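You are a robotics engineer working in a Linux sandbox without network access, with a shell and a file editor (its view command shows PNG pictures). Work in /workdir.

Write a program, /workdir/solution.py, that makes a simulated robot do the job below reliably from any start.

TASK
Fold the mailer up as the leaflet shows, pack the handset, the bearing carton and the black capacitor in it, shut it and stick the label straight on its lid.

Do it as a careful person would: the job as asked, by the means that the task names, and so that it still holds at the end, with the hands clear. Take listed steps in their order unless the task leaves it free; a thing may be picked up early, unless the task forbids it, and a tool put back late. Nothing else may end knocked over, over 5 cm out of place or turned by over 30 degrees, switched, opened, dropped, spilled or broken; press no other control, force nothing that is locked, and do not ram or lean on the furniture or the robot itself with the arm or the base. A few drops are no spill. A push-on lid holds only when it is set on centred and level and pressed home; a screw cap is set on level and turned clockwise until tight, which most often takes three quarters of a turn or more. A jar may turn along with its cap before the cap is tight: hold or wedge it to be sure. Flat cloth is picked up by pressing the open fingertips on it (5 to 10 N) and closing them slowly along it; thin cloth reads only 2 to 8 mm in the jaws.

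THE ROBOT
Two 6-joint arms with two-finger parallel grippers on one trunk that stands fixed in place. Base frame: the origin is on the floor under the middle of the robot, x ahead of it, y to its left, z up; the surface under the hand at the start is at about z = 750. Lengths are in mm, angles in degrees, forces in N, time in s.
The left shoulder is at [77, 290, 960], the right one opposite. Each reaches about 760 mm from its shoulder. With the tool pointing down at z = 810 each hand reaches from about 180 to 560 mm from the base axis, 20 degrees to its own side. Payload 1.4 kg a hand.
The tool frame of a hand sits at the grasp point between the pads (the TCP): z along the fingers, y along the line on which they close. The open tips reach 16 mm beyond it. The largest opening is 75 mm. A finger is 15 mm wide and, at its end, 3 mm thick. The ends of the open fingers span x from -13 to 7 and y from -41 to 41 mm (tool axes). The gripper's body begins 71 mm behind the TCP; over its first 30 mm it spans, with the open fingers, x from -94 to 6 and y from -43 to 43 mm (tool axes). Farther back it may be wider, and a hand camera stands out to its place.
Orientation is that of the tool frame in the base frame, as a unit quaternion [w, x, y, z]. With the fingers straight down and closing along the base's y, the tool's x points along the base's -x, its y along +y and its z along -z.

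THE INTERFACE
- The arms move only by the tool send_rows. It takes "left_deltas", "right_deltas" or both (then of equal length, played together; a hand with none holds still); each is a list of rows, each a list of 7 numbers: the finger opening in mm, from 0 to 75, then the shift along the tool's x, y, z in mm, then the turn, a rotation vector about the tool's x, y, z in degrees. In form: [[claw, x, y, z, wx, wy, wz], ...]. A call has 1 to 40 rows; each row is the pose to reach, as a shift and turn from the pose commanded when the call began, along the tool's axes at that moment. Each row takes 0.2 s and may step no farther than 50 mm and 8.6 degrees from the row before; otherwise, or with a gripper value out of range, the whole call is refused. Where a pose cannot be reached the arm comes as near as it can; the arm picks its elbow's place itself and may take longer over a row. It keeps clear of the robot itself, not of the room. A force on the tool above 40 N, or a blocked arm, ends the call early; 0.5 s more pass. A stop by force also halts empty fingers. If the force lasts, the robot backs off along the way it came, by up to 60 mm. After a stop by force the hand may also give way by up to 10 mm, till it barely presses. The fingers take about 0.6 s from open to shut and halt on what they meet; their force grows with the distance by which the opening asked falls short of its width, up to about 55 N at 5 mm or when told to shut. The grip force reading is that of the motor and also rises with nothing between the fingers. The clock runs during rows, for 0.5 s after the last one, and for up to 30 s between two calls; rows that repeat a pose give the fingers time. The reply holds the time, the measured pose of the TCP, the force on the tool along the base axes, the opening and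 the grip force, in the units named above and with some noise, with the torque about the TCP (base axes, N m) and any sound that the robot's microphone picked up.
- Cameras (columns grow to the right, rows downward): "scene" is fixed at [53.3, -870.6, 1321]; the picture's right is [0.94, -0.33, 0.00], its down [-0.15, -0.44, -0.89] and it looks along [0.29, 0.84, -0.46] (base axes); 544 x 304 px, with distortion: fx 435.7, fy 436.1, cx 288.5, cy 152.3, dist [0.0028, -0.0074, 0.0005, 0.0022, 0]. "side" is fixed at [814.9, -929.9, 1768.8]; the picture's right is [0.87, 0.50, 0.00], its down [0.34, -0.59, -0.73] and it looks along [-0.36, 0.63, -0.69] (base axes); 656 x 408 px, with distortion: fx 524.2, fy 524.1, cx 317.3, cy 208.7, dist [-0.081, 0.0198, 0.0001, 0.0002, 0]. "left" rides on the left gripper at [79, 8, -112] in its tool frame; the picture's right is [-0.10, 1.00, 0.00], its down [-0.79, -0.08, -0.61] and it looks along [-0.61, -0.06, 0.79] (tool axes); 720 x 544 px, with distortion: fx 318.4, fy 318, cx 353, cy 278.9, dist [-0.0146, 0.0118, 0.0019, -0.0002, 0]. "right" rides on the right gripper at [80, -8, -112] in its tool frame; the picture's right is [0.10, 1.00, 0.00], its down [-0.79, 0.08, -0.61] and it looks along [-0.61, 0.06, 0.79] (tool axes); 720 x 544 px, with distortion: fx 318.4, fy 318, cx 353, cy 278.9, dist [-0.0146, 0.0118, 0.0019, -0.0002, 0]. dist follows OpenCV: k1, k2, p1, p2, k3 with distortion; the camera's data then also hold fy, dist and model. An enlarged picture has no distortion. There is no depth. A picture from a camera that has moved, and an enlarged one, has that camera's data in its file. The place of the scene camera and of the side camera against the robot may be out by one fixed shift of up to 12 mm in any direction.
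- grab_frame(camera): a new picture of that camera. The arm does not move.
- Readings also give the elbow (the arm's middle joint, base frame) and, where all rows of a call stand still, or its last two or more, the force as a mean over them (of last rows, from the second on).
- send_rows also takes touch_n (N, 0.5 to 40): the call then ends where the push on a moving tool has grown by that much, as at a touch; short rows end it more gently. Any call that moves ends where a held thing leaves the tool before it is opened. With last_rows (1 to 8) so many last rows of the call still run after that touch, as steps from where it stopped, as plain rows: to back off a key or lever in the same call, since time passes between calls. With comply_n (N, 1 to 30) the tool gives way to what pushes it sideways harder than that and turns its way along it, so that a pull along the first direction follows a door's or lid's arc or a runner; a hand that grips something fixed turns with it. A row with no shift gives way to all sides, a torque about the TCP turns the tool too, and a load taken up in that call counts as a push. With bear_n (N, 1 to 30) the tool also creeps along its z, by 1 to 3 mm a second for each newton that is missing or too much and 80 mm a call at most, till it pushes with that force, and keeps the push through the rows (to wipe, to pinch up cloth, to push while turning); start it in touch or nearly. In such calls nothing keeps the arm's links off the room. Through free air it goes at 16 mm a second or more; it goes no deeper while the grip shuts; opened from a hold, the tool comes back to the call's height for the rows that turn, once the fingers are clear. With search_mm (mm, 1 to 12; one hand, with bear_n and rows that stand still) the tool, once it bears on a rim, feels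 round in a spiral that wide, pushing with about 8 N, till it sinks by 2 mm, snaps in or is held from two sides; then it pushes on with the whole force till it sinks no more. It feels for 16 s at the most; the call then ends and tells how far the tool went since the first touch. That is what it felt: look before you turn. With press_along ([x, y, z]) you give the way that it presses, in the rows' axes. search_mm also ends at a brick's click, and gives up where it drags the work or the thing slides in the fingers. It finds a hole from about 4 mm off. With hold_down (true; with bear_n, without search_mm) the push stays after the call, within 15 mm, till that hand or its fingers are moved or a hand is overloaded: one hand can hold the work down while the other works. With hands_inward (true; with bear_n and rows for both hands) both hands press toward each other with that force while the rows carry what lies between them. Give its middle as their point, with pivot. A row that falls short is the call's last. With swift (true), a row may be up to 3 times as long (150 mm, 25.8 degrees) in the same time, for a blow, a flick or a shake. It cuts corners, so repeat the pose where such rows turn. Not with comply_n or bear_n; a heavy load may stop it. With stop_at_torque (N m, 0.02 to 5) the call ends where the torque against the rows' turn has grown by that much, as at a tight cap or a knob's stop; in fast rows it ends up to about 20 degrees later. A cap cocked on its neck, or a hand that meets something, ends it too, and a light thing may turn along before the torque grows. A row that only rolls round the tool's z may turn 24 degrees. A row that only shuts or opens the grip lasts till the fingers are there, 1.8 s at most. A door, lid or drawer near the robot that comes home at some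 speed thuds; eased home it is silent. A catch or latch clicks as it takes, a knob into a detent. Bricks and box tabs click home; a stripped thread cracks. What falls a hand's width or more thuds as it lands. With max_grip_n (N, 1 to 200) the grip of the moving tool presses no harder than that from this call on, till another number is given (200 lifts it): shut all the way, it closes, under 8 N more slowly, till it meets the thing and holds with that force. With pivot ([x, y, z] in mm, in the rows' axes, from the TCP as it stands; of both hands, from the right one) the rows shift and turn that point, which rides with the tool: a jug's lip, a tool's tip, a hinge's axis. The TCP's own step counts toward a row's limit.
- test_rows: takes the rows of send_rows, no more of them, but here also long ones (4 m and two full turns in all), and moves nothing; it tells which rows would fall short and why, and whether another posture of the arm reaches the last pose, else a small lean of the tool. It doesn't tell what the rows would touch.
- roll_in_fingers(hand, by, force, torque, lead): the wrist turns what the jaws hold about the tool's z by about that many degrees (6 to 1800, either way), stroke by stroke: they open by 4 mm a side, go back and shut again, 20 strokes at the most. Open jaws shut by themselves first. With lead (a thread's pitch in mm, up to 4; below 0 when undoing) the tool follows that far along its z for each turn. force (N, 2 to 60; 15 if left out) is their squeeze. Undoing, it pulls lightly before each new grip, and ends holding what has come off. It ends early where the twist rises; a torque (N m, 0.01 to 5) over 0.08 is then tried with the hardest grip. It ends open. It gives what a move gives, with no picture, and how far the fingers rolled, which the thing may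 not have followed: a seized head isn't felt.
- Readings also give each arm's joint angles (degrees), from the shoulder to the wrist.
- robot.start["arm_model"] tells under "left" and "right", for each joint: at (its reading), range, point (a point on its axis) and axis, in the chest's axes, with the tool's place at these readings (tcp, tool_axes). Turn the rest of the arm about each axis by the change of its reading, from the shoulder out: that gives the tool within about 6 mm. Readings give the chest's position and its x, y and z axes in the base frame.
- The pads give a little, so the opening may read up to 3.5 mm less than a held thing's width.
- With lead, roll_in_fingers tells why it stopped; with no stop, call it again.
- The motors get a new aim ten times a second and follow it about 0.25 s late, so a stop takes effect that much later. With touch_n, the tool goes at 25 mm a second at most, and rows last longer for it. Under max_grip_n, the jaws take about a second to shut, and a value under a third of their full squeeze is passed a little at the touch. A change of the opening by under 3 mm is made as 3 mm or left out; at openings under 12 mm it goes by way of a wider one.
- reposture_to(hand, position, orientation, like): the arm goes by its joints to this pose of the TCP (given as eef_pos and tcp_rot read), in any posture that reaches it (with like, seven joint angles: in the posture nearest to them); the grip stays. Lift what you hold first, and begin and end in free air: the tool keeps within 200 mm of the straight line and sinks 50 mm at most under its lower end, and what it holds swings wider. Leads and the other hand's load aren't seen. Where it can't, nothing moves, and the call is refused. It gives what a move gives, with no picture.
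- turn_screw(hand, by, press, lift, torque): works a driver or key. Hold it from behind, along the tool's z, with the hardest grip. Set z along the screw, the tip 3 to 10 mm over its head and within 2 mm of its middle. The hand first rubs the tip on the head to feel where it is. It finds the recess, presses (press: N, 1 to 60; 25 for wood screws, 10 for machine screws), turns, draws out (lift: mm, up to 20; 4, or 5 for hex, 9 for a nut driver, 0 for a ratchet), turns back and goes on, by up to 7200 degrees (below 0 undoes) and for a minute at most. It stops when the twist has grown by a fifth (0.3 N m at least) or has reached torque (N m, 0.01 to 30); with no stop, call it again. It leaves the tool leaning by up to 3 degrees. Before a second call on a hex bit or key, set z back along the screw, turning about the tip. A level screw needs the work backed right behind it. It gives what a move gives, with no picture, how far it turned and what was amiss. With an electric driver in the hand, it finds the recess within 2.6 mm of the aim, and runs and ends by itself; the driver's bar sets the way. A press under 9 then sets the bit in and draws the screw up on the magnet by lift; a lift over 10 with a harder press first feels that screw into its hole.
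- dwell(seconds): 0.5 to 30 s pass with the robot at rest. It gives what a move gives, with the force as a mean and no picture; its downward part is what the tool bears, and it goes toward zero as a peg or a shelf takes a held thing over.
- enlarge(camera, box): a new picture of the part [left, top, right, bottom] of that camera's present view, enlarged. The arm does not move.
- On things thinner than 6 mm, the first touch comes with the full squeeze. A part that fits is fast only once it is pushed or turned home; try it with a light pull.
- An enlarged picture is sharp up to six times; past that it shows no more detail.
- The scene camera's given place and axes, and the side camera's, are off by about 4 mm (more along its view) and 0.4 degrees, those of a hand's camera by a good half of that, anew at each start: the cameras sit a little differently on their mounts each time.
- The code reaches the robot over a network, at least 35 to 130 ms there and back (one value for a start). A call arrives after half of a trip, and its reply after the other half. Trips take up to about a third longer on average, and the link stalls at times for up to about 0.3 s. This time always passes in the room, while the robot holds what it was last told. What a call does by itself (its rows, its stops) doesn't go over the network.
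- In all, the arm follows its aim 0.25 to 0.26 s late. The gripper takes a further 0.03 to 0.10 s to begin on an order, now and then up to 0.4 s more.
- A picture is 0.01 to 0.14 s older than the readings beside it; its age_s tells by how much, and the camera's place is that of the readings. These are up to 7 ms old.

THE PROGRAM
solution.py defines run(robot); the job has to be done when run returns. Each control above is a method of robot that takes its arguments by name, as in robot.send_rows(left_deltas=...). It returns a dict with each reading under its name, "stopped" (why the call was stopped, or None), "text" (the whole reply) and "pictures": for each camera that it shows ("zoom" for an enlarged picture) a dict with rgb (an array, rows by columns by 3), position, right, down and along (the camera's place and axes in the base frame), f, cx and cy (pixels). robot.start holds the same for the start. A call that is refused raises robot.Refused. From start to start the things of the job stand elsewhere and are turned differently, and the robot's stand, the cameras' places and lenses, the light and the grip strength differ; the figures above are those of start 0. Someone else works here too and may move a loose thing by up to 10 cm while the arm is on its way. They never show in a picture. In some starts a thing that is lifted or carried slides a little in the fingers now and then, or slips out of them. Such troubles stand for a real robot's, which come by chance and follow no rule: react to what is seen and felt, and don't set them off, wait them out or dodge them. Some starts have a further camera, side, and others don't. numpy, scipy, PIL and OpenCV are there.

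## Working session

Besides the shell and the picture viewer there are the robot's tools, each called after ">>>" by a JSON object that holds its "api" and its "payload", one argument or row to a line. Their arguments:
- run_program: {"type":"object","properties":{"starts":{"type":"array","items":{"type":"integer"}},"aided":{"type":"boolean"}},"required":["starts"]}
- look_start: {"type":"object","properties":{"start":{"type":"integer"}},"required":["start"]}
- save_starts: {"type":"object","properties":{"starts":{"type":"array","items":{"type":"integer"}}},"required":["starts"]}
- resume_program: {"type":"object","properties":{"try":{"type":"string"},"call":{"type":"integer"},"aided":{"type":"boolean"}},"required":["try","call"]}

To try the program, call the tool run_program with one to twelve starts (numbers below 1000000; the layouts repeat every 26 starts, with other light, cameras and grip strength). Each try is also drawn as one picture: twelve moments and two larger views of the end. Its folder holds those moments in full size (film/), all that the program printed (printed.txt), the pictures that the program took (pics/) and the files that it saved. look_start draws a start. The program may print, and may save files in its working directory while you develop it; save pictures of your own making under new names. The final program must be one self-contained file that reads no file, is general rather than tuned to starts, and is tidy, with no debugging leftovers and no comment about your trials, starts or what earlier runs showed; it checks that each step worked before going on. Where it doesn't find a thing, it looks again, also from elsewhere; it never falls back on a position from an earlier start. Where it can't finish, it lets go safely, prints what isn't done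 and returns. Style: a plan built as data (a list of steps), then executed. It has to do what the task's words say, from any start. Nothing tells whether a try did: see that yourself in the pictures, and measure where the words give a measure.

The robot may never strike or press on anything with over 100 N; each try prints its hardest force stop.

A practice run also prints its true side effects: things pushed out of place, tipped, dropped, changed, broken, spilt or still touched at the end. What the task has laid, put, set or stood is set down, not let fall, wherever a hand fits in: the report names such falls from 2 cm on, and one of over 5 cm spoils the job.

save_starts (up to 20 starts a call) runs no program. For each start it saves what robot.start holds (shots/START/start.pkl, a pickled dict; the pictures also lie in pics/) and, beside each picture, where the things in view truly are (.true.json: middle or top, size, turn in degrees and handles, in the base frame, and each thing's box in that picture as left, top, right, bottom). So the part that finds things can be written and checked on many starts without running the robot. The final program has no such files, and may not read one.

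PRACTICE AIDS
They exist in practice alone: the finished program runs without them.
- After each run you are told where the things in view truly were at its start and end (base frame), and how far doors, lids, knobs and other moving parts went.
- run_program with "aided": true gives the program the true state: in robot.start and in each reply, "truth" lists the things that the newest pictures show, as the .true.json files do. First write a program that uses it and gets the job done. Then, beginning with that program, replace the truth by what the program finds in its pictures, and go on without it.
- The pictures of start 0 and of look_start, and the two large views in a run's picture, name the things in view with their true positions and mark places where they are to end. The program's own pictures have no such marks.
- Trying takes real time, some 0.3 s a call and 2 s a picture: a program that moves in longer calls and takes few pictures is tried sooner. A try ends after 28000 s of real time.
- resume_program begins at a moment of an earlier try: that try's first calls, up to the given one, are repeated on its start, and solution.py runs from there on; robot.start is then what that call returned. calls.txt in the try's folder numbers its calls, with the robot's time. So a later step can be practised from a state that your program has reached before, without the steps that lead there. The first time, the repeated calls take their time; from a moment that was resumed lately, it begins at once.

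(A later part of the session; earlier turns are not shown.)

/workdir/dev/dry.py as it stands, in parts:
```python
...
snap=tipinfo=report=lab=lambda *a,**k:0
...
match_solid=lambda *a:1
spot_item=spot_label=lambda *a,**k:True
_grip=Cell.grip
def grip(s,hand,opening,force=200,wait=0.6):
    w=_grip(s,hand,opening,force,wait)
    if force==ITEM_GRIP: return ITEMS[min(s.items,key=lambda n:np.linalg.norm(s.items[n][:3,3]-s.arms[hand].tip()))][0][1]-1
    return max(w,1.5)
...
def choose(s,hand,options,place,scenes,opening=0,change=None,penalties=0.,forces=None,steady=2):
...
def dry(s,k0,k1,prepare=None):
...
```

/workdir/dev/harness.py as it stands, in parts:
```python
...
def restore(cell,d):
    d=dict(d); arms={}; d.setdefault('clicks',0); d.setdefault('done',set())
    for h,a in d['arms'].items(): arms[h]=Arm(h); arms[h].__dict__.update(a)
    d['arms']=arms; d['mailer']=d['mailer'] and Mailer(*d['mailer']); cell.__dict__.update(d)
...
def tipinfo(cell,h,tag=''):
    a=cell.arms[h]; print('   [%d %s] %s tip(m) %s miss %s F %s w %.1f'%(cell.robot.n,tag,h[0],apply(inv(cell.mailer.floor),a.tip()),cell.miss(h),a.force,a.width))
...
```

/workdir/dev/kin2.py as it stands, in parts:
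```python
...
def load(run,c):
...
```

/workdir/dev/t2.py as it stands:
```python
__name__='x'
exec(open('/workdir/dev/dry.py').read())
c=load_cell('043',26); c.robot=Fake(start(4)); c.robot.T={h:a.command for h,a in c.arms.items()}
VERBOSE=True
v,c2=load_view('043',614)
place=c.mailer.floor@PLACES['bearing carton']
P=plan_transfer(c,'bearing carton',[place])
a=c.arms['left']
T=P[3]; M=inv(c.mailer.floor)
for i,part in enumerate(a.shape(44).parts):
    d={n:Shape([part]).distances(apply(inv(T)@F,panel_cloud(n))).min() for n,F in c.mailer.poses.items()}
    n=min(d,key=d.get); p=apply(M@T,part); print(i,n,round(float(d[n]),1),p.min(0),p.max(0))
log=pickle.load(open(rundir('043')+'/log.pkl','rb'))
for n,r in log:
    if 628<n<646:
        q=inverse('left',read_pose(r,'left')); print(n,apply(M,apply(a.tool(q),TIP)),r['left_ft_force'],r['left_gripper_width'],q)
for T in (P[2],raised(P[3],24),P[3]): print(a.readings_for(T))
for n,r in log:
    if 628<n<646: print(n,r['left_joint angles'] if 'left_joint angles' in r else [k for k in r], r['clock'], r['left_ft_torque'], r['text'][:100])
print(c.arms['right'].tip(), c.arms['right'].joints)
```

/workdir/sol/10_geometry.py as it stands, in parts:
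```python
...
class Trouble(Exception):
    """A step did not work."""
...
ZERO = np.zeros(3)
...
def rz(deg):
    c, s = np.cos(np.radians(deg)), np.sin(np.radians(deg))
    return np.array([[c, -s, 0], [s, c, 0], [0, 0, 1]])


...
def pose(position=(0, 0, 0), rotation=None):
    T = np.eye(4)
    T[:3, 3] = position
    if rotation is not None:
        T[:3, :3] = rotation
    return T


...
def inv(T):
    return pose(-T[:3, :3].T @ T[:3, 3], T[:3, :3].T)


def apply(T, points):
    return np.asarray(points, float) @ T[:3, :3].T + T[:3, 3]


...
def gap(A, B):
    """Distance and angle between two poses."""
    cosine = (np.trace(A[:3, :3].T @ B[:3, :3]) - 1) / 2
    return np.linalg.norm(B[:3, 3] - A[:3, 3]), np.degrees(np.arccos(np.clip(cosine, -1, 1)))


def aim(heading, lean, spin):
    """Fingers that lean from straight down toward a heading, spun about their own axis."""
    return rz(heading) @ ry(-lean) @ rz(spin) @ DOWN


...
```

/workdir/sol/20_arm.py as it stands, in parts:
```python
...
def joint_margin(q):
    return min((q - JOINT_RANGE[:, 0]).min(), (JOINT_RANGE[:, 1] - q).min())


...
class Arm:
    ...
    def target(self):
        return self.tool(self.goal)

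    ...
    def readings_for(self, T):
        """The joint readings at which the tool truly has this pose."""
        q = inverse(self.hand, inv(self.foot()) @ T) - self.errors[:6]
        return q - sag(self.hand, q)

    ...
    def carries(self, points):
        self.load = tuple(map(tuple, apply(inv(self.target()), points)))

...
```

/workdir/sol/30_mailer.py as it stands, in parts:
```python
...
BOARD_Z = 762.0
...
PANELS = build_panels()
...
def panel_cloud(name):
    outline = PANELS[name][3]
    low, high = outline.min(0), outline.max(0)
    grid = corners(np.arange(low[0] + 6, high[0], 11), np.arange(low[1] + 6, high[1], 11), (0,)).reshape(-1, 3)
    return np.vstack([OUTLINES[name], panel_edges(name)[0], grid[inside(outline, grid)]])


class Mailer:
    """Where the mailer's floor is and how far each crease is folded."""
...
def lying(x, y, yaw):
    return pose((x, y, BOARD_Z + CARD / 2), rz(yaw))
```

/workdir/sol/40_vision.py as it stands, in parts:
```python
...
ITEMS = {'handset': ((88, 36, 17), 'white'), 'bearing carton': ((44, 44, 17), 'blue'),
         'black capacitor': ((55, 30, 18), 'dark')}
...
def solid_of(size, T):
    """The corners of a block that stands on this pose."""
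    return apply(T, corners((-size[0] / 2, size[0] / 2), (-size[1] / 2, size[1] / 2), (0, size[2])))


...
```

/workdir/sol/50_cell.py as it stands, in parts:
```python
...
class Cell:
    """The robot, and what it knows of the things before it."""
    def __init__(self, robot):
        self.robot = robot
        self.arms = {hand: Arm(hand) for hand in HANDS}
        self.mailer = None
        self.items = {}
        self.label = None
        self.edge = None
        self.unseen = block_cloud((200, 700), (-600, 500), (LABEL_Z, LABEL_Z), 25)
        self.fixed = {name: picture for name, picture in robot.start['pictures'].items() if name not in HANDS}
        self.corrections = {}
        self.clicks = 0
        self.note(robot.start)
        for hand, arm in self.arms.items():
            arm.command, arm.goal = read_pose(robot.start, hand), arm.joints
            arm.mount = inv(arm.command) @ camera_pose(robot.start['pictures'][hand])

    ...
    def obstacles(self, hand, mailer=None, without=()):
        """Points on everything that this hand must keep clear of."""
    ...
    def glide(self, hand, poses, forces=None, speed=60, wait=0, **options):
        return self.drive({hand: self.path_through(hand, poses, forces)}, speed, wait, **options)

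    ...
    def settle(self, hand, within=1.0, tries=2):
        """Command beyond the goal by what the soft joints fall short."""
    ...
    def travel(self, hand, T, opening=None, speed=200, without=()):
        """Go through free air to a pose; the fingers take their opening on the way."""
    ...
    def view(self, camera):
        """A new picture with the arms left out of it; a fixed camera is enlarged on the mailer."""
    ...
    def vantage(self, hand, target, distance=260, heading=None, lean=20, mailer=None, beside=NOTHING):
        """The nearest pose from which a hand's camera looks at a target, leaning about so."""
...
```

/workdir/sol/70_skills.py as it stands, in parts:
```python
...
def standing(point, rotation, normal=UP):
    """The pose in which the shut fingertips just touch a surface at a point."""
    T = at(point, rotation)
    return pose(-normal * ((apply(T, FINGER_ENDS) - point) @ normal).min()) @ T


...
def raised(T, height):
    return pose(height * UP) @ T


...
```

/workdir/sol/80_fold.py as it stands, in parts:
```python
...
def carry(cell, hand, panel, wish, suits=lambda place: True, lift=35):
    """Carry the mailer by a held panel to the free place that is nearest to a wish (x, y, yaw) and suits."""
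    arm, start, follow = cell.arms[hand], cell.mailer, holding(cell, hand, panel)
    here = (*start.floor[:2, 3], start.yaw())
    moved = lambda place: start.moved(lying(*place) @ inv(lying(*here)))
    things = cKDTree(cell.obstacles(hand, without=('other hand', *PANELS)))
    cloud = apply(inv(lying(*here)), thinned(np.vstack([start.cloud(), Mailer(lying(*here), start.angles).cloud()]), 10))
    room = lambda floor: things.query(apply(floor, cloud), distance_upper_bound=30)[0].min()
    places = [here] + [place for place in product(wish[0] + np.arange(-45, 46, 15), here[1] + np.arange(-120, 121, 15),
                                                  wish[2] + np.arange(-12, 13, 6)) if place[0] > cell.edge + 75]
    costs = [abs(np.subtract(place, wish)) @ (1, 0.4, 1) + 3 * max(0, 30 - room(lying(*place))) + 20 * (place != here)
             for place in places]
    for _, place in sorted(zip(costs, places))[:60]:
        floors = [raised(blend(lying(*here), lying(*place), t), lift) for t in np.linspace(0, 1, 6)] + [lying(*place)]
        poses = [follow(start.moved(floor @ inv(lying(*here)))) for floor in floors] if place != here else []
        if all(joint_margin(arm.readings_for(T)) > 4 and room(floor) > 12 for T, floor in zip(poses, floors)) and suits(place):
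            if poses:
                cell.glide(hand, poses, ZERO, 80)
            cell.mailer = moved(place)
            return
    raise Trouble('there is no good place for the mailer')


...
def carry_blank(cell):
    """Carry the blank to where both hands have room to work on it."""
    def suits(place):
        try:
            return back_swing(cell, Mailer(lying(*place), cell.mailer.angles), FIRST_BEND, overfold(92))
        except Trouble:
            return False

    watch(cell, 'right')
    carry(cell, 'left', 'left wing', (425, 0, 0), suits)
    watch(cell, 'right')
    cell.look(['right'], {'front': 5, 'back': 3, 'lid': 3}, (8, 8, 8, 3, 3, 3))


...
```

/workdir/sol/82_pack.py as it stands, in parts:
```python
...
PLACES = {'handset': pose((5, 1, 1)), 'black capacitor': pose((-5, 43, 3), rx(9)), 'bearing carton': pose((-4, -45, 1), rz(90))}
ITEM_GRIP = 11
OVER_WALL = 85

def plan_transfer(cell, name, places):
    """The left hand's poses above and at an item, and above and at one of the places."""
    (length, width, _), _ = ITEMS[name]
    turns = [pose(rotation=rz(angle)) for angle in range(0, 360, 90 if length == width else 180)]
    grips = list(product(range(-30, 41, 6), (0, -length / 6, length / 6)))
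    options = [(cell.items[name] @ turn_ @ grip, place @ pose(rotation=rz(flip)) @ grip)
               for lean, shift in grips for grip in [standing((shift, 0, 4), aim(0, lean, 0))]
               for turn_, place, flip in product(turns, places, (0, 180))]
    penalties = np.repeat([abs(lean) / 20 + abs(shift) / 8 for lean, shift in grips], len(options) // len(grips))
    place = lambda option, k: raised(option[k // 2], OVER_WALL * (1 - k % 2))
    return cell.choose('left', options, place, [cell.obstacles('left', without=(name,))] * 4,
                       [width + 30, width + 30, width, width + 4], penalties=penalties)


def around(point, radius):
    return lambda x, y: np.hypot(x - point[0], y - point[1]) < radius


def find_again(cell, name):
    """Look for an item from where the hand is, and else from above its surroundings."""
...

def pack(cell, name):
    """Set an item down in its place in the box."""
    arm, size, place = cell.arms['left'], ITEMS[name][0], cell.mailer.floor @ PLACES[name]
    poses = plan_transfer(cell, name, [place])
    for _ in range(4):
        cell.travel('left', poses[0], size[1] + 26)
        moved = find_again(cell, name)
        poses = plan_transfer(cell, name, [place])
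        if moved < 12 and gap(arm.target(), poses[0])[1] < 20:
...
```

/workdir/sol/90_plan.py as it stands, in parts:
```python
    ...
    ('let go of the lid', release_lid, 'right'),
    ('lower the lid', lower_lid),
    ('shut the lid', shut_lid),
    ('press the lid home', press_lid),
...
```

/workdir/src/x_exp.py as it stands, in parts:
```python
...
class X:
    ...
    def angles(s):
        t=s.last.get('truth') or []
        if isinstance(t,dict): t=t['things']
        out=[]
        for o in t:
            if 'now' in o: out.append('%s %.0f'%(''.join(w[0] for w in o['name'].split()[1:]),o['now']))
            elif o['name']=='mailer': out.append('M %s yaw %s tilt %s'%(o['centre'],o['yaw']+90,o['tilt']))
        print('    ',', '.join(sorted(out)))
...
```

```bash
cd /workdir; cat sol/30_mailer.py; sed -n '/^def track_mailer/,/^def [a-z_]*(/p' sol/40_vision.py; sed -n '/^ITEMS/,$p' sol/40_vision.py; grep -n "^def \|^class \|    def " sol/10_geometry.py sol/20_arm.py
```

```text
# ---------------------------------------------------------------------------- the mailer's build

BOARD_Z = 762.0
CARD = 1.6
SIDES = {'left': 1, 'right': -1}


def mirrored(points):
    return [(x, -y) for x, y in points[::-1]]


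def build_panels():
    """The flat blank, x toward the lid: name -> (parent, point on the crease, fold axis, outline)."""
    notch = [(-118 + 10.5 * np.sin(a), -10.5 * np.cos(a)) for a in np.linspace(0, np.pi, 7)]
    corner = [(263 + 22 * np.sin(a), 51 + 22 * np.cos(a)) for a in np.linspace(0, np.pi / 2, 5)]
    ear = [(58, 83.3), (58.2, 131), (62.1, 135), (101, 135), (114.8, 110.6), (116.4, 83.3)]
    wing = [(121, 77.5), (121.7, 86.4), (125.6, 96), (131.3, 104.1), (139, 111.8), (152.5, 121.8),
            (166.7, 130.8), (204.8, 130.8), (223.3, 77.5)]
    panels = {
        'floor': (None, (0, 0), (0, 0), [(-56, -86), (-56, 86), (56, 86), (56, -86)]),
        'front': ('floor', (-56, 0), (0, 1), [(-56, 83.3), (-56, -83.3), (-118, -83.3)] + notch + [(-118, 83.3)]),
        'back': ('floor', (56, 0), (0, -1), [(56, -83.3), (56, 83.3), (118, 83.3), (118, -83.3)]),
        'lid': ('back', (118, 0), (0, -1), [(118, -77.5), (118, 77.5), (228.3, 77.5), (228.3, -77.5)]),
        'tuck': ('lid', (228.3, 0), (0, -1), [(228.3, -73), (228.3, 73)] + corner + mirrored(corner)),
    }
    for side, s in SIDES.items():
        for name, parent, crease, outline in (
                ('front ear', 'front', 83.3, [(-x, y) for x, y in ear[::-1]]),
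                ('back ear', 'back', 83.3, ear),
                ('outer', 'floor', 86, [(-57, 86), (-57, 147.6), (57, 147.6), (57, 86)]),
                ('top', side + ' outer', 147.8, [(-53.7, 147.8), (-53.7, 152.6), (53.7, 152.6), (53.7, 147.8)]),
                ('inner', side + ' top', 152.6, [(-53.7, 152.6), (-51, 212.6), (51, 212.6), (53.7, 152.6)]),
                ('wing', 'lid', 77.5, wing)):
            panels[f'{side} {name}'] = (parent, (0, s * crease), (s, 0), outline if s > 0 else mirrored(outline))
    return {name: (parent, np.array([*point, 0.0]), np.array([*axis, 0.0]), np.array(outline, float))
            for name, (parent, point, axis, outline) in panels.items()}


PANELS = build_panels()
OUTLINES = {name: np.c_[panel[3], np.zeros(len(panel[3]))] for name, panel in PANELS.items()}
CREASES = [name for name in PANELS if name != 'floor']


def lineage(name):
    """The creases between the floor and a panel."""
    return [] if name == 'floor' else lineage(PANELS[name][0]) + [name]


@lru_cache(maxsize=None)
def panel_edges(name):
    """Points along a panel's outline and the outward direction at each."""
    outline = PANELS[name][3]
    points, outward = [], []
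    for a, b in zip(outline, np.roll(outline, -1, 0)):
        count = int(np.linalg.norm(b - a) / 5)
        if count:
            normal = unit((a[1] - b[1], b[0] - a[0]))
            if inside(outline, ((a + b) / 2 + 0.3 * normal)[None])[0]:
                normal = -normal
            points += [(*(a + (b - a) * (k + 0.5) / count), 0) for k in range(count)]
            outward += [(*normal, 0)] * count
    return np.array(points), np.array(outward)


@lru_cache(maxsize=None)
def panel_cloud(name):
    outline = PANELS[name][3]
    low, high = outline.min(0), outline.max(0)
    grid = corners(np.arange(low[0] + 6, high[0], 11), np.arange(low[1] + 6, high[1], 11), (0,)).reshape(-1, 3)
    return np.vstack([OUTLINES[name], panel_edges(name)[0], grid[inside(outline, grid)]])


class Mailer:
    """Where the mailer's floor is and how far each crease is folded."""

    def __init__(self, floor, angles=None):
        self.floor = floor
        self.angles = {name: 0.0 for name in CREASES} | (angles or {})
        self.poses = {'floor': floor}
        for name in CREASES:
            parent, point, axis, _ = PANELS[name]
            self.poses[name] = self.poses[parent] @ about(point, turn(axis * self.angles[name]))

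    def folded(self, angles):
        return Mailer(self.floor, self.angles | angles)

    def moved(self, motion):
        return Mailer(motion @ self.floor, self.angles)

    def point(self, panel, x, y, z=0.0):
        """A point given in the coordinates of the flat blank; z is on the inner face."""
        return apply(self.poses[panel], (x, y, z))

    def hinge(self, name):
        _, point, axis, _ = PANELS[name]
        return apply(self.poses[name], point), self.poses[name][:3, :3] @ axis

    def yaw(self):
        return yaw_of(self.floor)

    def cloud(self, without=()):
        clouds = [apply(T, panel_cloud(name)) for name, T in self.poses.items() if name not in without]
        return np.vstack([NOTHING] + clouds)

    def hits(self, eye, points):
        """How far along each sight line, as a share of the way to its point, each panel is met."""
        shares = np.full((len(PANELS), len(points)), np.inf)
        for k, (name, T) in enumerate(self.poses.items()):
            start, ends = apply(inv(T), eye), apply(inv(T), points)
            share = start[2] / (start[2] - ends[:, 2] + 1e-9)
            met = inside(PANELS[name][3], start + share[:, None] * (ends - start)) & (share > 0)
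            shares[k, met] = share[met]
        return shares


def lying(x, y, yaw):
    return pose((x, y, BOARD_Z + CARD / 2), rz(yaw))
def track_mailer(views, mailer, floor_doubt, angle_doubt):
    """Fit the mailer roughly by its silhouette and then finely by its edges."""
    names = list(angle_doubt)
    doubt = np.r_[floor_doubt, [angle_doubt[n] for n in names]]
    loose = np.flatnonzero(doubt > 1)

    def changed(values):
        step = np.zeros(len(doubt))
        step[loose] = values
        moved = mailer.moved(pose(step[:3]) @ about(mailer.floor[:3, 3], turn(step[3:6])))
        return moved.folded({n: mailer.angles[n] + d for n, d in zip(names, step[6:])})

    def score(values):
        guess = changed(values)
        return sum(silhouette_score(view, guess) for view in views) - 2 * np.sum((values / doubt[loose]) ** 2)

    start = np.zeros(len(loose))
    for k in np.flatnonzero((loose >= 6) & (doubt[loose] >= 10)):
        start = max((start + share * doubt[loose[k]] * np.eye(len(loose))[k] for share in np.arange(-5, 2.1, 0.5)), key=score)
    rough = changed(climb(score, start, doubt[loose], 3)[0])
    return fit_mailer(views, rough, floor_doubt, angle_doubt)


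def fingertip_shift(views, arm):
ITEMS = {'handset': ((88, 36, 17), 'white'), 'bearing carton': ((44, 44, 17), 'blue'),
         'black capacitor': ((55, 30, 18), 'dark')}
LABEL, LABEL_Z = 100.0, BOARD_Z + 75
FEEDER = ((-27, 93), (-59, 59), (-75, -0.5))    # as seen from the label's middle
BOARD_DEPTH = 440


def solid_of(size, T):
    """The corners of a block that stands on this pose."""
    return apply(T, corners((-size[0] / 2, size[0] / 2), (-size[1] / 2, size[1] / 2), (0, size[2])))


def match_solid(views, colour, solid):
    """How well the outline of a convex solid parts its colour from the rest, from 0 to 1."""
    scores = []
    for view in views:
        hull = cv2.convexHull(view.project(solid).astype(np.float32))[:, 0]
        sides = np.roll(hull, -1, 0) - hull
        lengths = np.linalg.norm(sides, axis=1) + 1e-6
        outward = sides[:, ::-1] * (1, -1) / lengths[:, None]
        spots = hull[:, None, None] + np.linspace(0.1, 0.9, 9)[:, None, None] * sides[:, None, None]
        across = np.array([0.7, 1.5, 3, 5])[:, None] * outward[:, None, None]
        image = getattr(view, colour)
        clear = view.sample(view.clear, spots + across) * view.sample(view.clear, spots - across)
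        contrast = (view.sample(image, spots - across) - view.sample(image, spots + across)) * clear
        scores.append([(contrast.mean((1, 2)) @ lengths) / lengths.sum(), (clear.mean((1, 2)) @ lengths) / lengths.sum()])
    contrast, seen = np.sum(scores, axis=0)
    return contrast / max(seen, 0.8)


def find_block(views, colour, size, z, allowed, step=2):
    """The pose of a block of one colour that stands at height z, and how well it matches."""
    outline = 'thing' if size[2] else colour
    seen = np.maximum(sum(v.plan(v.clear, z + 0.7 * size[2], step) for v in views), 1)
    shape, tone = (sum(v.plan(getattr(v, kind), z + 0.7 * size[2], step) for v in views) / seen for kind in (outline, colour))
    mask = cv2.morphologyEx((shape > 0.6).astype(np.uint8), cv2.MORPH_OPEN, np.ones((2, 2)))
    best = (None, 0.0)
    for image in (mask, cv2.morphologyEx((tone > 0.4).astype(np.uint8), cv2.MORPH_CLOSE, np.ones((5, 5)))):
        for contour in cv2.findContours(image, cv2.RETR_EXTERNAL, cv2.CHAIN_APPROX_SIMPLE)[0]:
            (column, row), _, _ = cv2.minAreaRect(contour)
            x, y = MAP_X[0] + row * step, MAP_Y[0] + column * step
            if not (0.4 < cv2.contourArea(contour) * step ** 2 / (size[0] * size[1]) < 2.5 and allowed(x, y)):
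                continue
            if tone[cv2.drawContours(np.zeros_like(image), [contour], 0, 1, -1) > 0].mean() > 0.3:
                place = lambda p: pose((p[0], p[1], z), rz(p[2]))
                score = lambda p: match_solid(views, outline, solid_of(size, place(p)))
                found, value = climb(score, max(((x, y, yaw) for yaw in range(-90, 90, 10)), key=score), (4, 4, 6), 5)
                if value > best[1]:
                    best = (place(found), value)
    return best


def find_board_edge(views, y):
    """The x of the board's near edge around y."""
    found = []
    for view in views:
        board, clear = view.plan(view.board, BOARD_Z, 1.5), view.plan(view.clear & ~view.card, BOARD_Z, 1.5)
        columns = slice(int((y - 300 - MAP_Y[0]) / 1.5), int((y + 300 - MAP_Y[0]) / 1.5))
        board, clear = board[:, columns], clear[:, columns]
        rise = cv2.filter2D(board, -1, np.r_[-np.ones(6), 0, np.ones(6)][:, None]) / 6
        rise *= cv2.erode(clear, np.ones((13, 1))) > 0.99
        rise *= np.cumsum(board, axis=0) < 8
        found += [row for row, value in zip(rise.argmax(0), rise.max(0)) if value > 0.8]
    return MAP_X[0] + 1.5 * (np.median(found) + 0.5) if len(found) > 40 else None
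sol/10_geometry.py:20:class Trouble(Exception):
sol/10_geometry.py:24:class Slip(Trouble):
sol/10_geometry.py:36:def rx(deg):
sol/10_geometry.py:41:def ry(deg):
sol/10_geometry.py:46:def rz(deg):
sol/10_geometry.py:51:def turn(vector):
sol/10_geometry.py:55:def turn_vector(matrix):
sol/10_geometry.py:59:def unit(v):
sol/10_geometry.py:63:def wrap(deg, period=360):
sol/10_geometry.py:67:def pose(position=(0, 0, 0), rotation=None):
sol/10_geometry.py:75:def about(point, rotation):
sol/10_geometry.py:80:def inv(T):
sol/10_geometry.py:84:def apply(T, points):
sol/10_geometry.py:88:def yaw_of(T):
sol/10_geometry.py:92:def blend(A, B, t):
sol/10_geometry.py:97:def gap(A, B):
sol/10_geometry.py:103:def aim(heading, lean, spin):
sol/10_geometry.py:108:def corners(xs, ys, zs):
sol/10_geometry.py:112:def spaced(a, b, step):
sol/10_geometry.py:116:def block_cloud(xs, ys, zs, step):
sol/10_geometry.py:122:def thinned(points, step=6):
sol/10_geometry.py:126:def inside(outline, points):
sol/10_geometry.py:135:def climb(score, start, steps, halvings):
sol/20_arm.py:16:def link_frames(hand, q):
sol/20_arm.py:28:def forward(hand, q):
sol/20_arm.py:32:def inverse(hand, T):
sol/20_arm.py:51:def within_range(q):
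sol/20_arm.py:55:def read_pose(reading, hand):
sol/20_arm.py:60:def at(point, rotation, tip=TIP):
sol/20_arm.py:65:def joint_margin(q):
sol/20_arm.py:69:def joint_axes(hand, frames):
sol/20_arm.py:77:def joint_torques(hand, q, force):
sol/20_arm.py:84:def sag(hand, q):
sol/20_arm.py:95:class Shape:
sol/20_arm.py:98:    def __init__(self, parts):
sol/20_arm.py:109:    def distances(self, points):
sol/20_arm.py:115:def hand_shape(opening, load):
sol/20_arm.py:130:def link_spheres(frames):
sol/20_arm.py:136:class Arm:
sol/20_arm.py:139:    def __init__(self, hand):
sol/20_arm.py:154:    def foot(self):
sol/20_arm.py:158:    def frames(self, q):
sol/20_arm.py:163:    def tool(self, q=None):
sol/20_arm.py:166:    def target(self):
sol/20_arm.py:169:    def tip(self):
sol/20_arm.py:172:    def camera(self, q=None):
sol/20_arm.py:175:    def readings_for(self, T):
sol/20_arm.py:180:    def lead_for(self, T, force):
sol/20_arm.py:184:    def row_to(self, T, opening):
sol/20_arm.py:188:    def shape(self, opening=None):
sol/20_arm.py:191:    def carries(self, points):
sol/20_arm.py:194:    def cloud(self, q=None, opening=None):
```

```bash
cd /workdir; cp -r sol sol_bak_ctx9; python3 - <<'E'
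import re
def sub(f,a,b,n=1):
    s=open(f).read(); assert s.count(a)>=1,(f,a); open(f,'w').write(s.replace(a,b) if n==0 else s.replace(a,b,n))
sub('sol/90_plan.py',"    ('lower the lid', lower_lid),\n","")
sub('sol/80_fold.py',"""        if all(joint_margin(arm.readings_for(T)) > 4 and room(floor) > 12 for T, floor in zip(poses, floors)) and suits(place):""",
"""        if all(joint_margin(arm.readings_for(T)) > 4 and room(floor) > least for T, floor in zip(poses, floors)) and suits(place):""")
sub('sol/80_fold.py',"""    places = [here] + [place""","""    least = min(12, room(lying(*here)) - 2)
    places = [here] + [place""")
sub('sol/80_fold.py',"carry(cell, 'left', 'left wing', (425, 0, 0), suits)","carry(cell, 'left', 'left wing', (425, max(0, cell.label[1, 3] + 310), 0), suits)")
sub('sol/50_cell.py',"        self.label = None\n","        self.label = None\n        self.label_grip = None\n")
s=open('sol/82_pack.py').read()
s=s[:s.index('def pack(cell, name):')]+'''def transfer(cell, name, place):
    """Pick an item up, set it down in a place and see where it lies."""
    arm, size = cell.arms['left'], ITEMS[name][0]
    poses = plan_transfer(cell, name, place)
    for _ in range(4):
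        cell.travel('left', poses[0], size[1] + 26)
        moved = find_again(cell, name)
        poses = plan_transfer(cell, name, place)
        if moved < 12 and gap(arm.target(), poses[0])[1] < 20:
            break
    cell.travel('left', raised(poses[1], 30))
    cell.glide('left', [raised(poses[1], 3)])
    cell.settle('left')
    cell.glide('left', [poses[1]])
    if abs(cell.grip('left', 0, ITEM_GRIP, 1.6) - size[1] + 1) > 4:
        raise Trouble(f'the {name} is not in the fingers')
    snap(cell, 'gripped', ('left',)); tipinfo(cell, 'left')
    arm.carries(solid_of(size, cell.items[name]))
    cell.glide('left', [poses[0]], ZERO, 100)
    cell.travel('left', poses[2], speed=140, without=(name,))
    cell.items[name] = place
    cell.settle('left', 2, 1)
    cell.glide('left', [raised(poses[3], 24)])
    cell.settle('left')
    cell.glide('left', [raised(poses[3], -3)], speed=30, wait=0.2)
    snap(cell, 'set down', ('left',)); tipinfo(cell, 'left')
    arm.load = ()
    cell.grip('left', size[1] + 6)
    cell.glide('left', [poses[2]], ZERO, 90)
    cell.travel('left', cell.vantage('left', place[:3, 3], 260, heading=cell.mailer.yaw(), lean=10))
    ok = spot_item(cell, name, [cell.view('left')], around(place[:3, 3], 40), place[2, 3])
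    print('   seen', ok, apply(inv(cell.mailer.floor), cell.items[name][:3, 3]))


def can_transfer(cell, name, place, start=None):
    with suppress(Trouble):
        return plan_transfer(cell, name, place, start)


def halfway_place(cell, name, place):
    """A free place on the board to which an item can be taken, and from which it can be taken into the box."""
    things = cKDTree(cell.obstacles('left', without=(name, 'other hand'))[:, :2])
    spots = [(x, y) for x in (420, 390, 450, 480) for y in cell.mailer.floor[1, 3] + np.arange(150, 331, 30)]
    room = lambda spot: min(things.query(spot)[0], 90, spot[0] - cell.edge + 20)
    for spot, yaw in product(sorted(spots, key=lambda spot: -room(spot))[:6], (60, 30, 90, 0)):
        halfway = pose((*spot, BOARD_Z), rz(yaw))
        if can_transfer(cell, name, place, halfway) and can_transfer(cell, name, halfway):
            return halfway
    raise Trouble(f'the {name} cannot be reached')


def pack(cell, name):
    """Set an item down in its place in the box; one that lies awkwardly is first turned on the board."""
    place = cell.mailer.floor @ PLACES[name]
    if not can_transfer(cell, name, place):
        transfer(cell, name, halfway_place(cell, name, place))
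    transfer(cell, name, place)
'''
a=s.index('def plan_transfer'); b=s.index('def around')
s=s[:a]+'''def plan_transfer(cell, name, place, start=None):
    """The left hand's poses above and at an item, and above and at a place."""
    (length, width, _), _ = ITEMS[name]
    start = cell.items[name] if start is None else start
    turns = [pose(rotation=rz(angle)) for angle in range(0, 360, 90 if length == width else 180)]
    grips = list(product(range(-30, 41, 6), (0, -length / 6, length / 6)))
    options = [(start @ turn_ @ grip, place @ pose(rotation=rz(flip)) @ grip)
               for lean, shift in grips for grip in [standing((shift, 0, 4), aim(0, lean, 0))]
               for turn_, flip in product(turns, (0, 180))]
    penalties = np.repeat([abs(lean) / 20 + abs(shift) / 8 for lean, shift in grips], len(options) // len(grips))
    return cell.choose('left', options, lambda option, k: raised(option[k // 2], OVER_WALL * (1 - k % 2)),
                       [cell.obstacles('left', without=(name,))] * 4, [width + 30, width + 30, width, width + 4], penalties=penalties)


'''+s[b:]
open('sol/82_pack.py','w').write(s)
sub('dev/dry.py',"spot_item=spot_label=lambda *a,**k:True","spot_item=spot_label=lambda *a,**k:True\nlabel_offset=lambda *a:np.eye(4)\n_print=print\ndef print(*a,**k):\n    if a and not str(a[0]).startswith(('      push','   seen')): _print(*a,**k)")
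E
cat dev/lib.py | head -30; (OMP_NUM_THREADS=1 python3 dev/dry.py 3 40 $(seq 0 2 25) > dev/d0.txt 2>&1 &) ; OMP_NUM_THREADS=1 timeout 570 python3 dev/dry.py 3 40 $(seq 1 2 25) > dev/d1.txt 2>&1; cat dev/d0.txt dev/d1.txt | cut -c1-260
```

```text
import glob,pickle,json,sys,time
for f in sorted(glob.glob('/workdir/sol/*.py')): exec(compile(open(f).read(),f,'exec'))
np.set_printoptions(precision=2,suppress=True,linewidth=200)
def things(s):
    T={}
    for f in glob.glob(f'/workdir/shots/{s}/pics/*.true.json'):
        for t in json.load(open(f))['things']: T[t['name']]=t
    return T
def start(s): return pickle.load(open(f'/workdir/shots/{s}/start.pkl','rb'))
def rpose(r,h):
    w,x,y,z=r[h+'_tcp_rot']; return pose(r[h+'_eef_pos'],Rotation.from_quat([x,y,z,w]).as_matrix())
def overlay(v,m,path=None):
    im=(v.rgb[:,:,::-1]*(0.6+0.4*v.clear[...,None])).clip(0,255).astype(np.uint8).copy()
    pts,px,n,pan,bk=expected_edges(v,m)
    for u,b in zip(px,bk): cv2.circle(im,(int(round(u[0]*4)),int(round(u[1]*4))),4,(255,0,0) if b else (0,0,255),-1,8,2)
    if path: cv2.imwrite(path,im)
    return im
exec(open('/workdir/dev/harness.py').read().split('def run(robot)')[0].replace('Cell.view=spy_view',''))
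np.set_printoptions(precision=1,suppress=True,linewidth=200)
def rundir(r): return glob.glob('/workdir/runs/%s*'%r)[0]
def load_cell(r,k):
    c=Cell.__new__(Cell); restore(c,pickle.load(open(rundir(r)+'/ck%02d.pkl'%k,'rb'))['state']); return c
def load_view(r,n):
    d=pickle.load(open(rundir(r)+'/v%04d.pkl'%n,'rb')); v=View(d['pic'],d['camera'],(1,.2) if d['name'] in HANDS else (1,.08))
    v.clear=np.unpackbits(d['clear'])[:v.clear.size].reshape(v.clear.shape); c=Cell.__new__(Cell); restore(c,d['state']); v.name=d['name']; v.raw=d['pic']['rgb']
    class R: truth=d['truth']
    c.robot=R; return v,c
def view_numbers(r): return sorted(int(f[-8:-4]) for f in glob.glob(rundir(r)+'/v*.pkl'))
def sheet(ims,cols,W,path='/workdir/dev/m.png'):
    ims=[cv2.resize(i,(W,int(i.shape[0]*W/i.shape[1])),interpolation=cv2.INTER_AREA) for i in ims]; rows=[]
0 FAILED 26 pack the bearing carton the bearing carton cannot be reached ['pack', 'halfway_place'] [431.4  -9.5] 0
2 FAILED 26 pack the bearing carton the bearing carton cannot be reached ['pack', 'halfway_place'] [424.9 129. ] -12
4 FAILED 26 pack the bearing carton the bearing carton cannot be reached ['pack', 'halfway_place'] [424.9  74.8] 0
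6 FAILED 26 pack the bearing carton the bearing carton cannot be reached ['pack', 'halfway_place'] [424.9 125.4] 0
8 FAILED 26 pack the bearing carton the bearing carton cannot be reached ['pack', 'halfway_place'] [424.9  25.5] 0
10 FAILED 26 pack the bearing carton the bearing carton cannot be reached ['pack', 'halfway_place'] [424.9   0.2] 0
12 FAILED 26 pack the bearing carton the bearing carton cannot be reached ['pack', 'halfway_place'] [424.9  -1.5] 0
14 FAILED 24 pack the handset the handset cannot be reached ['pack', 'halfway_place'] [424.9  79.7] 0
1 FAILED 26 pack the bearing carton the bearing carton cannot be reached ['pack', 'halfway_place'] [424.9  18.9] 0
3 FAILED 21 roll the right wall in the right hand has no room for its work ['roll_side', 'sweep_poses', 'choose', 'choose'] [431.5  -3. ] 0
5 FAILED 26 pack the bearing carton the bearing carton cannot be reached ['pack', 'halfway_place'] [424.9   5.5] 0
7 FAILED 6 bend the front wall the right hand has no room for its work ['bend_front_wall', 'pin_pose', 'choose', 'choose'] [282.6 -66.3] -2
9 FAILED 26 pack the bearing carton the bearing carton cannot be reached ['pack', 'halfway_place'] [424.9  75.5] 0
11 FAILED 26 pack the bearing carton the bearing carton cannot be reached ['pack', 'halfway_place'] [424.9 125.4] 0
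13 FAILED 26 pack the bearing carton the bearing carton cannot be reached ['pack', 'halfway_place'] [424.9  29.8] 0
15 FAILED 21 roll the right wall in the right hand has no room for its work ['roll_side', 'sweep_poses', 'choose', 'choose'] [431.5  -3. ] 0
17 FAILED 10 raise the front wall the right hand has no room for its work ['raise_front_wall', 'sweep', 'sweep_poses', 'choose', 'choose'] [386.5  -9.4] 6
19 FAILED 26 pack the bearing carton the bearing carton cannot be reached ['pack', 'halfway_place'] [424.9   5.5] 0
```

```bash
cd /workdir; pkill -f dev/dry.py; cat dev/d0.txt | tail -5 | cut -c1-200; OMP_NUM_THREADS=1 timeout 100 python3 dev/dry.py 26 26 4 2>&1 | cut -c1-260 | head -12; sed -n '112,135p' sol/20_arm.py; sed -n '1,15p' sol/20_arm.py
```

```text
6 FAILED 26 pack the bearing carton the bearing carton cannot be reached ['pack', 'halfway_place'] [424.9 125.4] 0
8 FAILED 26 pack the bearing carton the bearing carton cannot be reached ['pack', 'halfway_place'] [424.9  25.5] 0
10 FAILED 26 pack the bearing carton the bearing carton cannot be reached ['pack', 'halfway_place'] [424.9   0.2] 0
12 FAILED 26 pack the bearing carton the bearing carton cannot be reached ['pack', 'halfway_place'] [424.9  -1.5] 0
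14 FAILED 24 pack the handset the handset cannot be reached ['pack', 'halfway_place'] [424.9  79.7] 0
   26 pack the bearing carton
      scene 0 allowed 288 reach 176 room 176 ['h-74 l30 s-180 r30 m20', 'h-74 l30 s-180 r30 m20', 'h106 l30 s-180 r30 m16', 'h106 l30 s-180 r30 m16']
      scene 1 allowed 288 reach 176 room 102 ['h-74 l12 s-0 r16 m32', 'h-74 l12 s-0 r16 m32', 'h-74 l12 s-0 r16 m33', 'h-74 l12 s-0 r16 m33']
      scene 2 allowed 288 reach 108 room 96 ['h90 l6 s180 r30 m7', 'h90 l6 s180 r30 m7', 'h90 l6 s180 r30 m7', 'h90 l6 s180 r30 m7']
      scene 3 allowed 288 reach 124 room 0 ['h-90 l6 s0 r2 m39', 'h-90 l6 s0 r2 m39', 'h-90 l6 s0 r2 m39', 'h-90 l6 s0 r2 m39']
      scene 0 allowed 288 reach 172 room 160 ['h-120 l30 s-180 r30 m7', 'h-120 l30 s-180 r30 m7', 'h60 l30 s-180 r30 m20', 'h60 l30 s-180 r30 m20']
      scene 1 allowed 288 reach 178 room 112 ['h60 l6 s0 r16 m53', 'h60 l6 s0 r16 m53', 'h60 l6 s0 r16 m52', 'h60 l6 s0 r16 m52']
      scene 2 allowed 288 reach 108 room 96 ['h90 l6 s180 r30 m7', 'h90 l6 s180 r30 m7', 'h90 l6 s180 r30 m7', 'h90 l6 s180 r30 m7']
      scene 3 allowed 288 reach 124 room 0 ['h-90 l6 s0 r2 m39', 'h-90 l6 s0 r2 m39', 'h-90 l6 s0 r2 m39', 'h-90 l6 s0 r2 m39']
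      scene 0 allowed 288 reach 160 room 144 ['h-60 l30 s180 r30 m14', 'h-60 l30 s180 r30 m14', 'h-60 l30 s180 r30 m12', 'h-60 l30 s180 r30 m12']
      scene 1 allowed 288 reach 170 room 140 ['h30 l6 s-0 r16 m54', 'h30 l6 s-0 r16 m54', 'h30 l6 s-0 r16 m54', 'h30 l6 s-0 r16 m54']
      scene 2 allowed 288 reach 108 room 96 ['h90 l6 s180 r30 m7', 'h90 l6 s180 r30 m7', 'h90 l6 s180 r30 m7', 'h90 l6 s180 r30 m7']


@lru_cache(maxsize=None)
def hand_shape(opening, load):
    """The gripper with its camera and the corners of what it carries, in the tool frame."""
    parts = [np.array(load)] if load else []
    for s in (1, -1):
        cuts = [corners((5 - width, 5), (s * opening / 2, s * (opening / 2 + thick)), (16 - height,))
                for height, width, thick in FINGER]
        parts += [np.vstack(pair) for pair in zip(cuts, cuts[1:])]
    ring = [rz(a) @ (33, 0, 0) for a in range(0, 360, 45)]
    parts.append(corners((-94, 6), (-46, 46), (-71, -101)))
    parts.append(np.array([p + (-44, 0, z) for p in ring for z in (-101, -196)]))
    parts.append(corners((-15, 70), (-10, 10), (-104, -120)))
    parts.append(corners((62, 99), (-22, 22), (-93, -131)))
    return Shape(parts)


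def link_spheres(frames):
    """Centres of spheres of 40 mm radius that cover the wrist with its motor, and the forearm."""
    fore, wrist, motor = (F[:3, 3] for F in frames[2:5])
    return np.vstack([apply(frames[3], [(74, 0, -74), (42, 0, -74)]), np.linspace(motor, wrist, 3), np.linspace(wrist, fore, 7)[1:]])


# ---------------------------------------------------------------------------- the arms' build

HANDS = ('left', 'right')
SIGN = {'left': 1, 'right': -1}
OTHER = {'left': 'right', 'right': 'left'}
JOINT_RANGE = np.array([[-148, 173], [-88, 118], [22, 167], [-88, 88], [2, 178], [-118, 118]], float)
STIFFNESS = np.array([80, 80, 80, 30, 15, 10.0])           # N m per radian
FRICTION = np.array([0.2, 0.75, 0.52, 0.34, 0.34, 0.32])   # degrees by which a joint trails
SAG = np.array([0, 0.04, 0.12, 0.4, 0.3, 0.2])             # degrees per N m that no reading shows
MASSES = ((1.47, (0, 0, 132)), (0.98, (125, 0, 55)), (0.47, (0, 0, -40)), (0.4, (0, 0, -20)), (0.7, (-40, 0, -100)))
TIP = np.array([-1.0, 0.0, 14.0])
WRIST = np.array([-44, 0, -166.3])
FINGER = ((0, 12.6, 3), (40, 43, 8), (53, 53, 13), (71, 99, 21), (87, 99, 25))   # height, width, thickness
```

```bash
cd /workdir; cat > /tmp/t.py <<'E'
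__name__='x'
exec(open('/workdir/dev/dry.py').read())
c=Cell.__new__(Cell); st,clock=pickle.load(open('dev/st/4_26.pkl','rb')); restore(c,st)
print({k:round(v) for k,v in c.mailer.angles.items()})
a=c.arms['left']; name='bearing carton'
for pl in [(-4,-45),(0,-45),(-8,-45),(-4,-50),(-4,-42)]:
  place=c.mailer.floor@pose((*pl,1),rz(90)); out=[]
  for lean in (-18,-12,-6,0,6,12,18,24):
    best=[]
    for flip in (0,180):
      T=place@pose(rotation=rz(flip))@standing((0,0,4),aim(0,lean,0)); q=a.readings_for(T)
      if joint_margin(q)<3: continue
      R={p:c.room('left',q,apply(c.mailer.poses[p],panel_cloud(p)),48,True) for p in PANELS}
      p=min(R,key=R.get); best.append('%d/%d %s %.0f all %.0f'%(lean,flip,p,R[p],c.room('left',q,c.obstacles('left',without=(name,)),48,True)))
    out+=best
  print(pl,' | '.join(out))
E
OMP_NUM_THREADS=1 python3 /tmp/t.py; diff sol_bak_ctx7/82_pack.py sol_bak_ctx9/82_pack.py | head -30
```

```text
{'front': 89, 'back': 83, 'lid': 0, 'tuck': 0, 'left front ear': 88, 'left back ear': 88, 'left outer': 90, 'left top': 90, 'left inner': 90, 'left wing': 0, 'right front ear': 88, 'right back ear': 88, 'right outer': 90, 'right top': 90, 'right inner': 90, 'right wing': 0}
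(-4, -45) -12/180 right outer -8 all -8 | -6/180 right outer -7 all -7 | 0/180 right top -4 all -4 | 6/180 right top -1 all -1 | 12/180 tuck -6 all -6 | 18/180 tuck -14 all -14 | 24/180 tuck -14 all -14
(0, -45) -12/180 right outer -8 all -8 | -6/180 right outer -7 all -7 | 0/180 right inner -4 all -4 | 6/180 right back ear -1 all -1 | 12/180 tuck -10 all -10 | 18/180 tuck -18 all -18 | 24/180 tuck -18 all -18
(-8, -45) -12/180 right top -8 all -8 | -6/180 right top -7 all -7 | 0/180 right top -4 all -4 | 6/180 right top -1 all -1 | 12/180 tuck -3 all -3 | 18/180 tuck -10 all -10 | 24/180 tuck -10 all -10
(-4, -50) -12/180 right outer -8 all -8 | -6/180 right top -7 all -7 | 0/180 right top -4 all -4 | 6/180 right back ear -3 all -3 | 12/180 tuck -2 all -2 | 18/180 tuck -13 all -13 | 24/180 tuck -14 all -14
(-4, -42) -12/180 right outer -8 all -8 | -6/180 right outer -7 all -7 | 0/180 right top -4 all -4 | 6/180 right top -1 all -1 | 12/180 tuck -8 all -8 | 18/180 tuck -14 all -14 | 24/180 tuck -15 all -15
```

```bash
cd /workdir; cat > /tmp/t.py <<'E'
__name__='x'
exec(open('/workdir/dev/dry.py').read())
c=Cell.__new__(Cell); st,clock=pickle.load(open('dev/st/4_26.pkl','rb')); restore(c,st)
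a=c.arms['left']; c.items={}; ang=c.mailer.angles
def best(name,pl,box):
    c.mailer=box; place=box.floor@pose((pl[0],pl[1],1),rz(pl[2])); pts=c.obstacles('left'); R=[]
    for lean in range(-30,41,6):
      for flip in (0,180):
        T=place@pose(rotation=rz(flip))@standing((0,0,4),aim(0,lean,0)); q=a.readings_for(T)
        if joint_margin(q)>4: R.append((c.room('left',q,pts,ITEMS[name][0][1]+4,True),lean,flip))
    R.sort(reverse=True); return '%3.0f(%3d)x%d'%(R[0][0],R[0][1],sum(r[0]>3 for r in R)) if R else '    -    '
boxes=[Mailer(lying(425,y,yaw),ang|{'back':b}) for y,yaw in ((0,0),(130,0),(60,10),(60,-10)) for b in (82,89)]
for name,pls in (('bearing carton',[(-4,-45,90),(-10,-45,75),(-10,-45,105),(-4,45,90),(-10,45,90),(-10,48,90),(-10,48,80),(-10,48,100),(-10,48,70)]),('black capacitor',[(-5,43,9),(-5,43,0),(-5,-43,0),(-5,-43,-9),(-5,-43,9),(-10,-42,0)]),('handset',[(5,1,0),(2,0,0),(0,0,0)])):
  for pl in pls: print(name[:9],pl,' '.join(best(name,pl,b) for b in boxes))
E
OMP_NUM_THREADS=1 python3 /tmp/t.py
```

```text
bearing c (-4, -45, 90)   3( 12)x1  -1(  6)x0  -1(  6)x0  -4(  0)x0   3( 12)x1  -1(  6)x0  -1(  6)x0  -4(  0)x0
bearing c (-10, -45, 75)  -1(  6)x0  -1(  6)x0   1( 18)x0  -2(  6)x0   2( 18)x0  -1(  6)x0  -0( 18)x0  -3(  6)x0
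bearing c (-10, -45, 105)   1( 18)x0  -3(  6)x0  -1( 24)x0  -4(  0)x0   1( 18)x0  -3(  6)x0  -1( 24)x0  -5(  0)x0
bearing c (-4, 45, 90) -11(  0)x0 -19(-30)x0  -7(-30)x0  -7(-30)x0  -7(-24)x0 -22(-24)x0  -7(-30)x0  -7(-30)x0
bearing c (-10, 45, 90)  -4(-12)x0 -20(-30)x0  -6( 36)x0  -7(-30)x0  -1(  0)x0 -16(-24)x0  -6( 36)x0  -7(-30)x0
bearing c (-10, 48, 90)  -4(  0)x0 -17(-30)x0  -6( 36)x0  -8(-30)x0  -1(-12)x0 -16(-24)x0  -6( 36)x0  -8(-30)x0
bearing c (-10, 48, 80)   0(  0)x0  -7(-18)x0  -5( -6)x0  -8(-30)x0   3(  6)x0  -6(-12)x0  -5( -6)x0  -8(-30)x0
bearing c (-10, 48, 100)  -2( 18)x0 -14( 36)x0  -6( 30)x0  -7( 36)x0   1( 18)x0 -12( 36)x0  -6( 30)x0  -7( 36)x0
bearing c (-10, 48, 70)  -1( 24)x0  -6(-18)x0  -3( 24)x0  -6(-18)x0  -1(  6)x0  -6(-18)x0  -4(  0)x0  -6(-18)x0
black cap (-5, 43, 9)   7( 30)x3   5( 30)x1   7( 30)x2   5( 30)x1   7( 30)x3   5( 30)x1   7( 30)x2   5( 30)x1
black cap (-5, 43, 0)   3( 24)x1   2( 30)x0   3( 24)x1   2( 30)x0   3( 24)x1   2( 30)x0   3( 24)x1   2( 30)x0
black cap (-5, -43, 0)   3( 24)x1   2( 30)x0   3( 24)x1   2( 30)x0   3( 24)x1   2( 30)x0   3( 24)x1   2( 30)x0
black cap (-5, -43, -9)   7( 30)x3   5( 30)x1   7( 30)x3   5( 30)x1   7( 30)x3   5( 30)x1   7( 30)x3   5( 30)x1
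black cap (-5, -43, 9)   2( 18)x0   1( 24)x0   2( 18)x0   1( 24)x0   2( 18)x0   1( 24)x0   2( 18)x0   1( 24)x0
black cap (-10, -42, 0)   4( 24)x3   3( 24)x2   4( 24)x3   3( 24)x2   4( 24)x3   3( 24)x2   4( 24)x3   3( 24)x2
handset (5, 1, 0)  13( 36)x3   9( 36)x1  13( 36)x3   9( 36)x1  13( 36)x3   9( 36)x1  13( 36)x3   9( 36)x1
handset (2, 0, 0)  16( 30)x3  10( 36)x2  16( 30)x3  10( 36)x2  16( 30)x3  10( 36)x2  16( 30)x3  10( 36)x2
handset (0, 0, 0)  14( 30)x4   9( 36)x2  14( 30)x3  10( 36)x2  14( 30)x4   9( 36)x2  14( 30)x3   9( 36)x2
```

```bash
cd /workdir; cat >> /tmp/t.py <<'E'
E
python3 - <<'E'
s=open('/tmp/t.py').read(); s=s[:s.index('boxes=')]+'''
boxes=[Mailer(lying(425,y,yaw),ang|{'back':b}) for y,yaw,b in ((0,0,88),(130,0,88),(60,-10,88),(60,10,88))]
P=[]
for b in boxes: c.mailer=b; P.append(c.obstacles('left',without=('other hand',)))
def rm(name,x,y,yaw,k):
    place=boxes[k].floor@pose((x,y,1),rz(yaw)); R=[(-99,0)]
    for lean in range(0,41,6):
        T=place@standing((0,0,4),aim(0,lean,0)); q=a.readings_for(T)
        if joint_margin(q)>4: R.append((c.room('left',q,P[k],ITEMS[name][0][1]+4,True),lean))
    return max(R)
import sys
name='bearing carton'
for side in (-1,1):
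  for yaw in range(-90,91,15):
    h=22*(abs(np.cos(np.radians(yaw)))+abs(np.sin(np.radians(yaw))))
    print(side,yaw,' '.join('%4.0f/%2d'%min(rm(name,x,side*(edge+h),yaw,k) for k in (0,1)) for edge in (12,22) for x in (-22,-12,-2)))
'''
open('/tmp/t2.py','w').write(s)
E
OMP_NUM_THREADS=1 python3 /tmp/t2.py
```

```text
-1 -90   -4/ 0   -5/ 0   -7/ 0   -4/ 6   -1/ 6   -4/ 0
-1 -75   -4/ 0   -6/ 0   -7/ 0   -4/ 0   -4/ 0   -6/ 0
-1 -60   -4/30   -7/30   -7/30   -3/ 6   -6/ 6   -6/30
-1 -45   -3/36   -3/24   -1/30   -3/36   -4/24   -2/30
-1 -30   -3/18   -0/24    1/30   -4/36   -4/30   -3/36
-1 -15   -0/18    4/24    2/30   -4/24   -3/30   -1/36
-1 0    4/24    4/24    3/30   -3/18   -3/24   -3/24
-1 15   -2/18   -3/24   -3/24   -5/18   -5/18   -6/36
-1 30   -5/18   -6/24   -6/24   -4/36   -4/30   -4/30
-1 45   -5/18   -6/24   -6/24   -4/30   -4/24   -3/30
-1 60   -4/24   -4/24   -4/24   -4/12   -4/18   -5/18
-1 75  -99/ 0  -99/ 0  -35/ 0  -99/ 0  -99/ 0  -99/ 0
-1 90  -99/ 0  -99/ 0  -99/ 0  -99/ 0  -99/ 0  -99/ 0
1 -90  -17/36  -21/ 0  -31/ 6  -11/ 0  -22/ 0  -29/36
1 -75   -7/36   -7/36  -14/36   -7/36   -7/36  -11/36
1 -60   -5/24   -6/30   -8/36   -5/36   -6/30   -5/36
1 -45   -6/24   -6/24   -7/36   -4/30   -6/24   -3/30
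1 -30   -6/24   -6/24   -7/30   -4/36   -4/24   -4/36
1 -15   -3/24   -3/24   -5/24   -6/18   -6/36   -6/36
1 0    4/24    4/24    3/30   -4/24   -3/24   -4/24
1 15   -3/24    4/24    2/30   -4/24   -3/30   -1/36
1 30   -4/36   -0/24    1/30   -4/36   -4/30   -3/36
1 45   -3/36   -5/30   -2/30   -3/36   -6/30   -3/30
1 60   -4/24   -7/30  -11/36   -4/24   -6/30  -11/36
1 75  -16/12  -26/12  -28/18  -16/12  -19/18  -29/ 0
1 90  -99/ 0  -99/ 0  -99/ 0  -99/ 0  -99/ 0  -99/ 0
```

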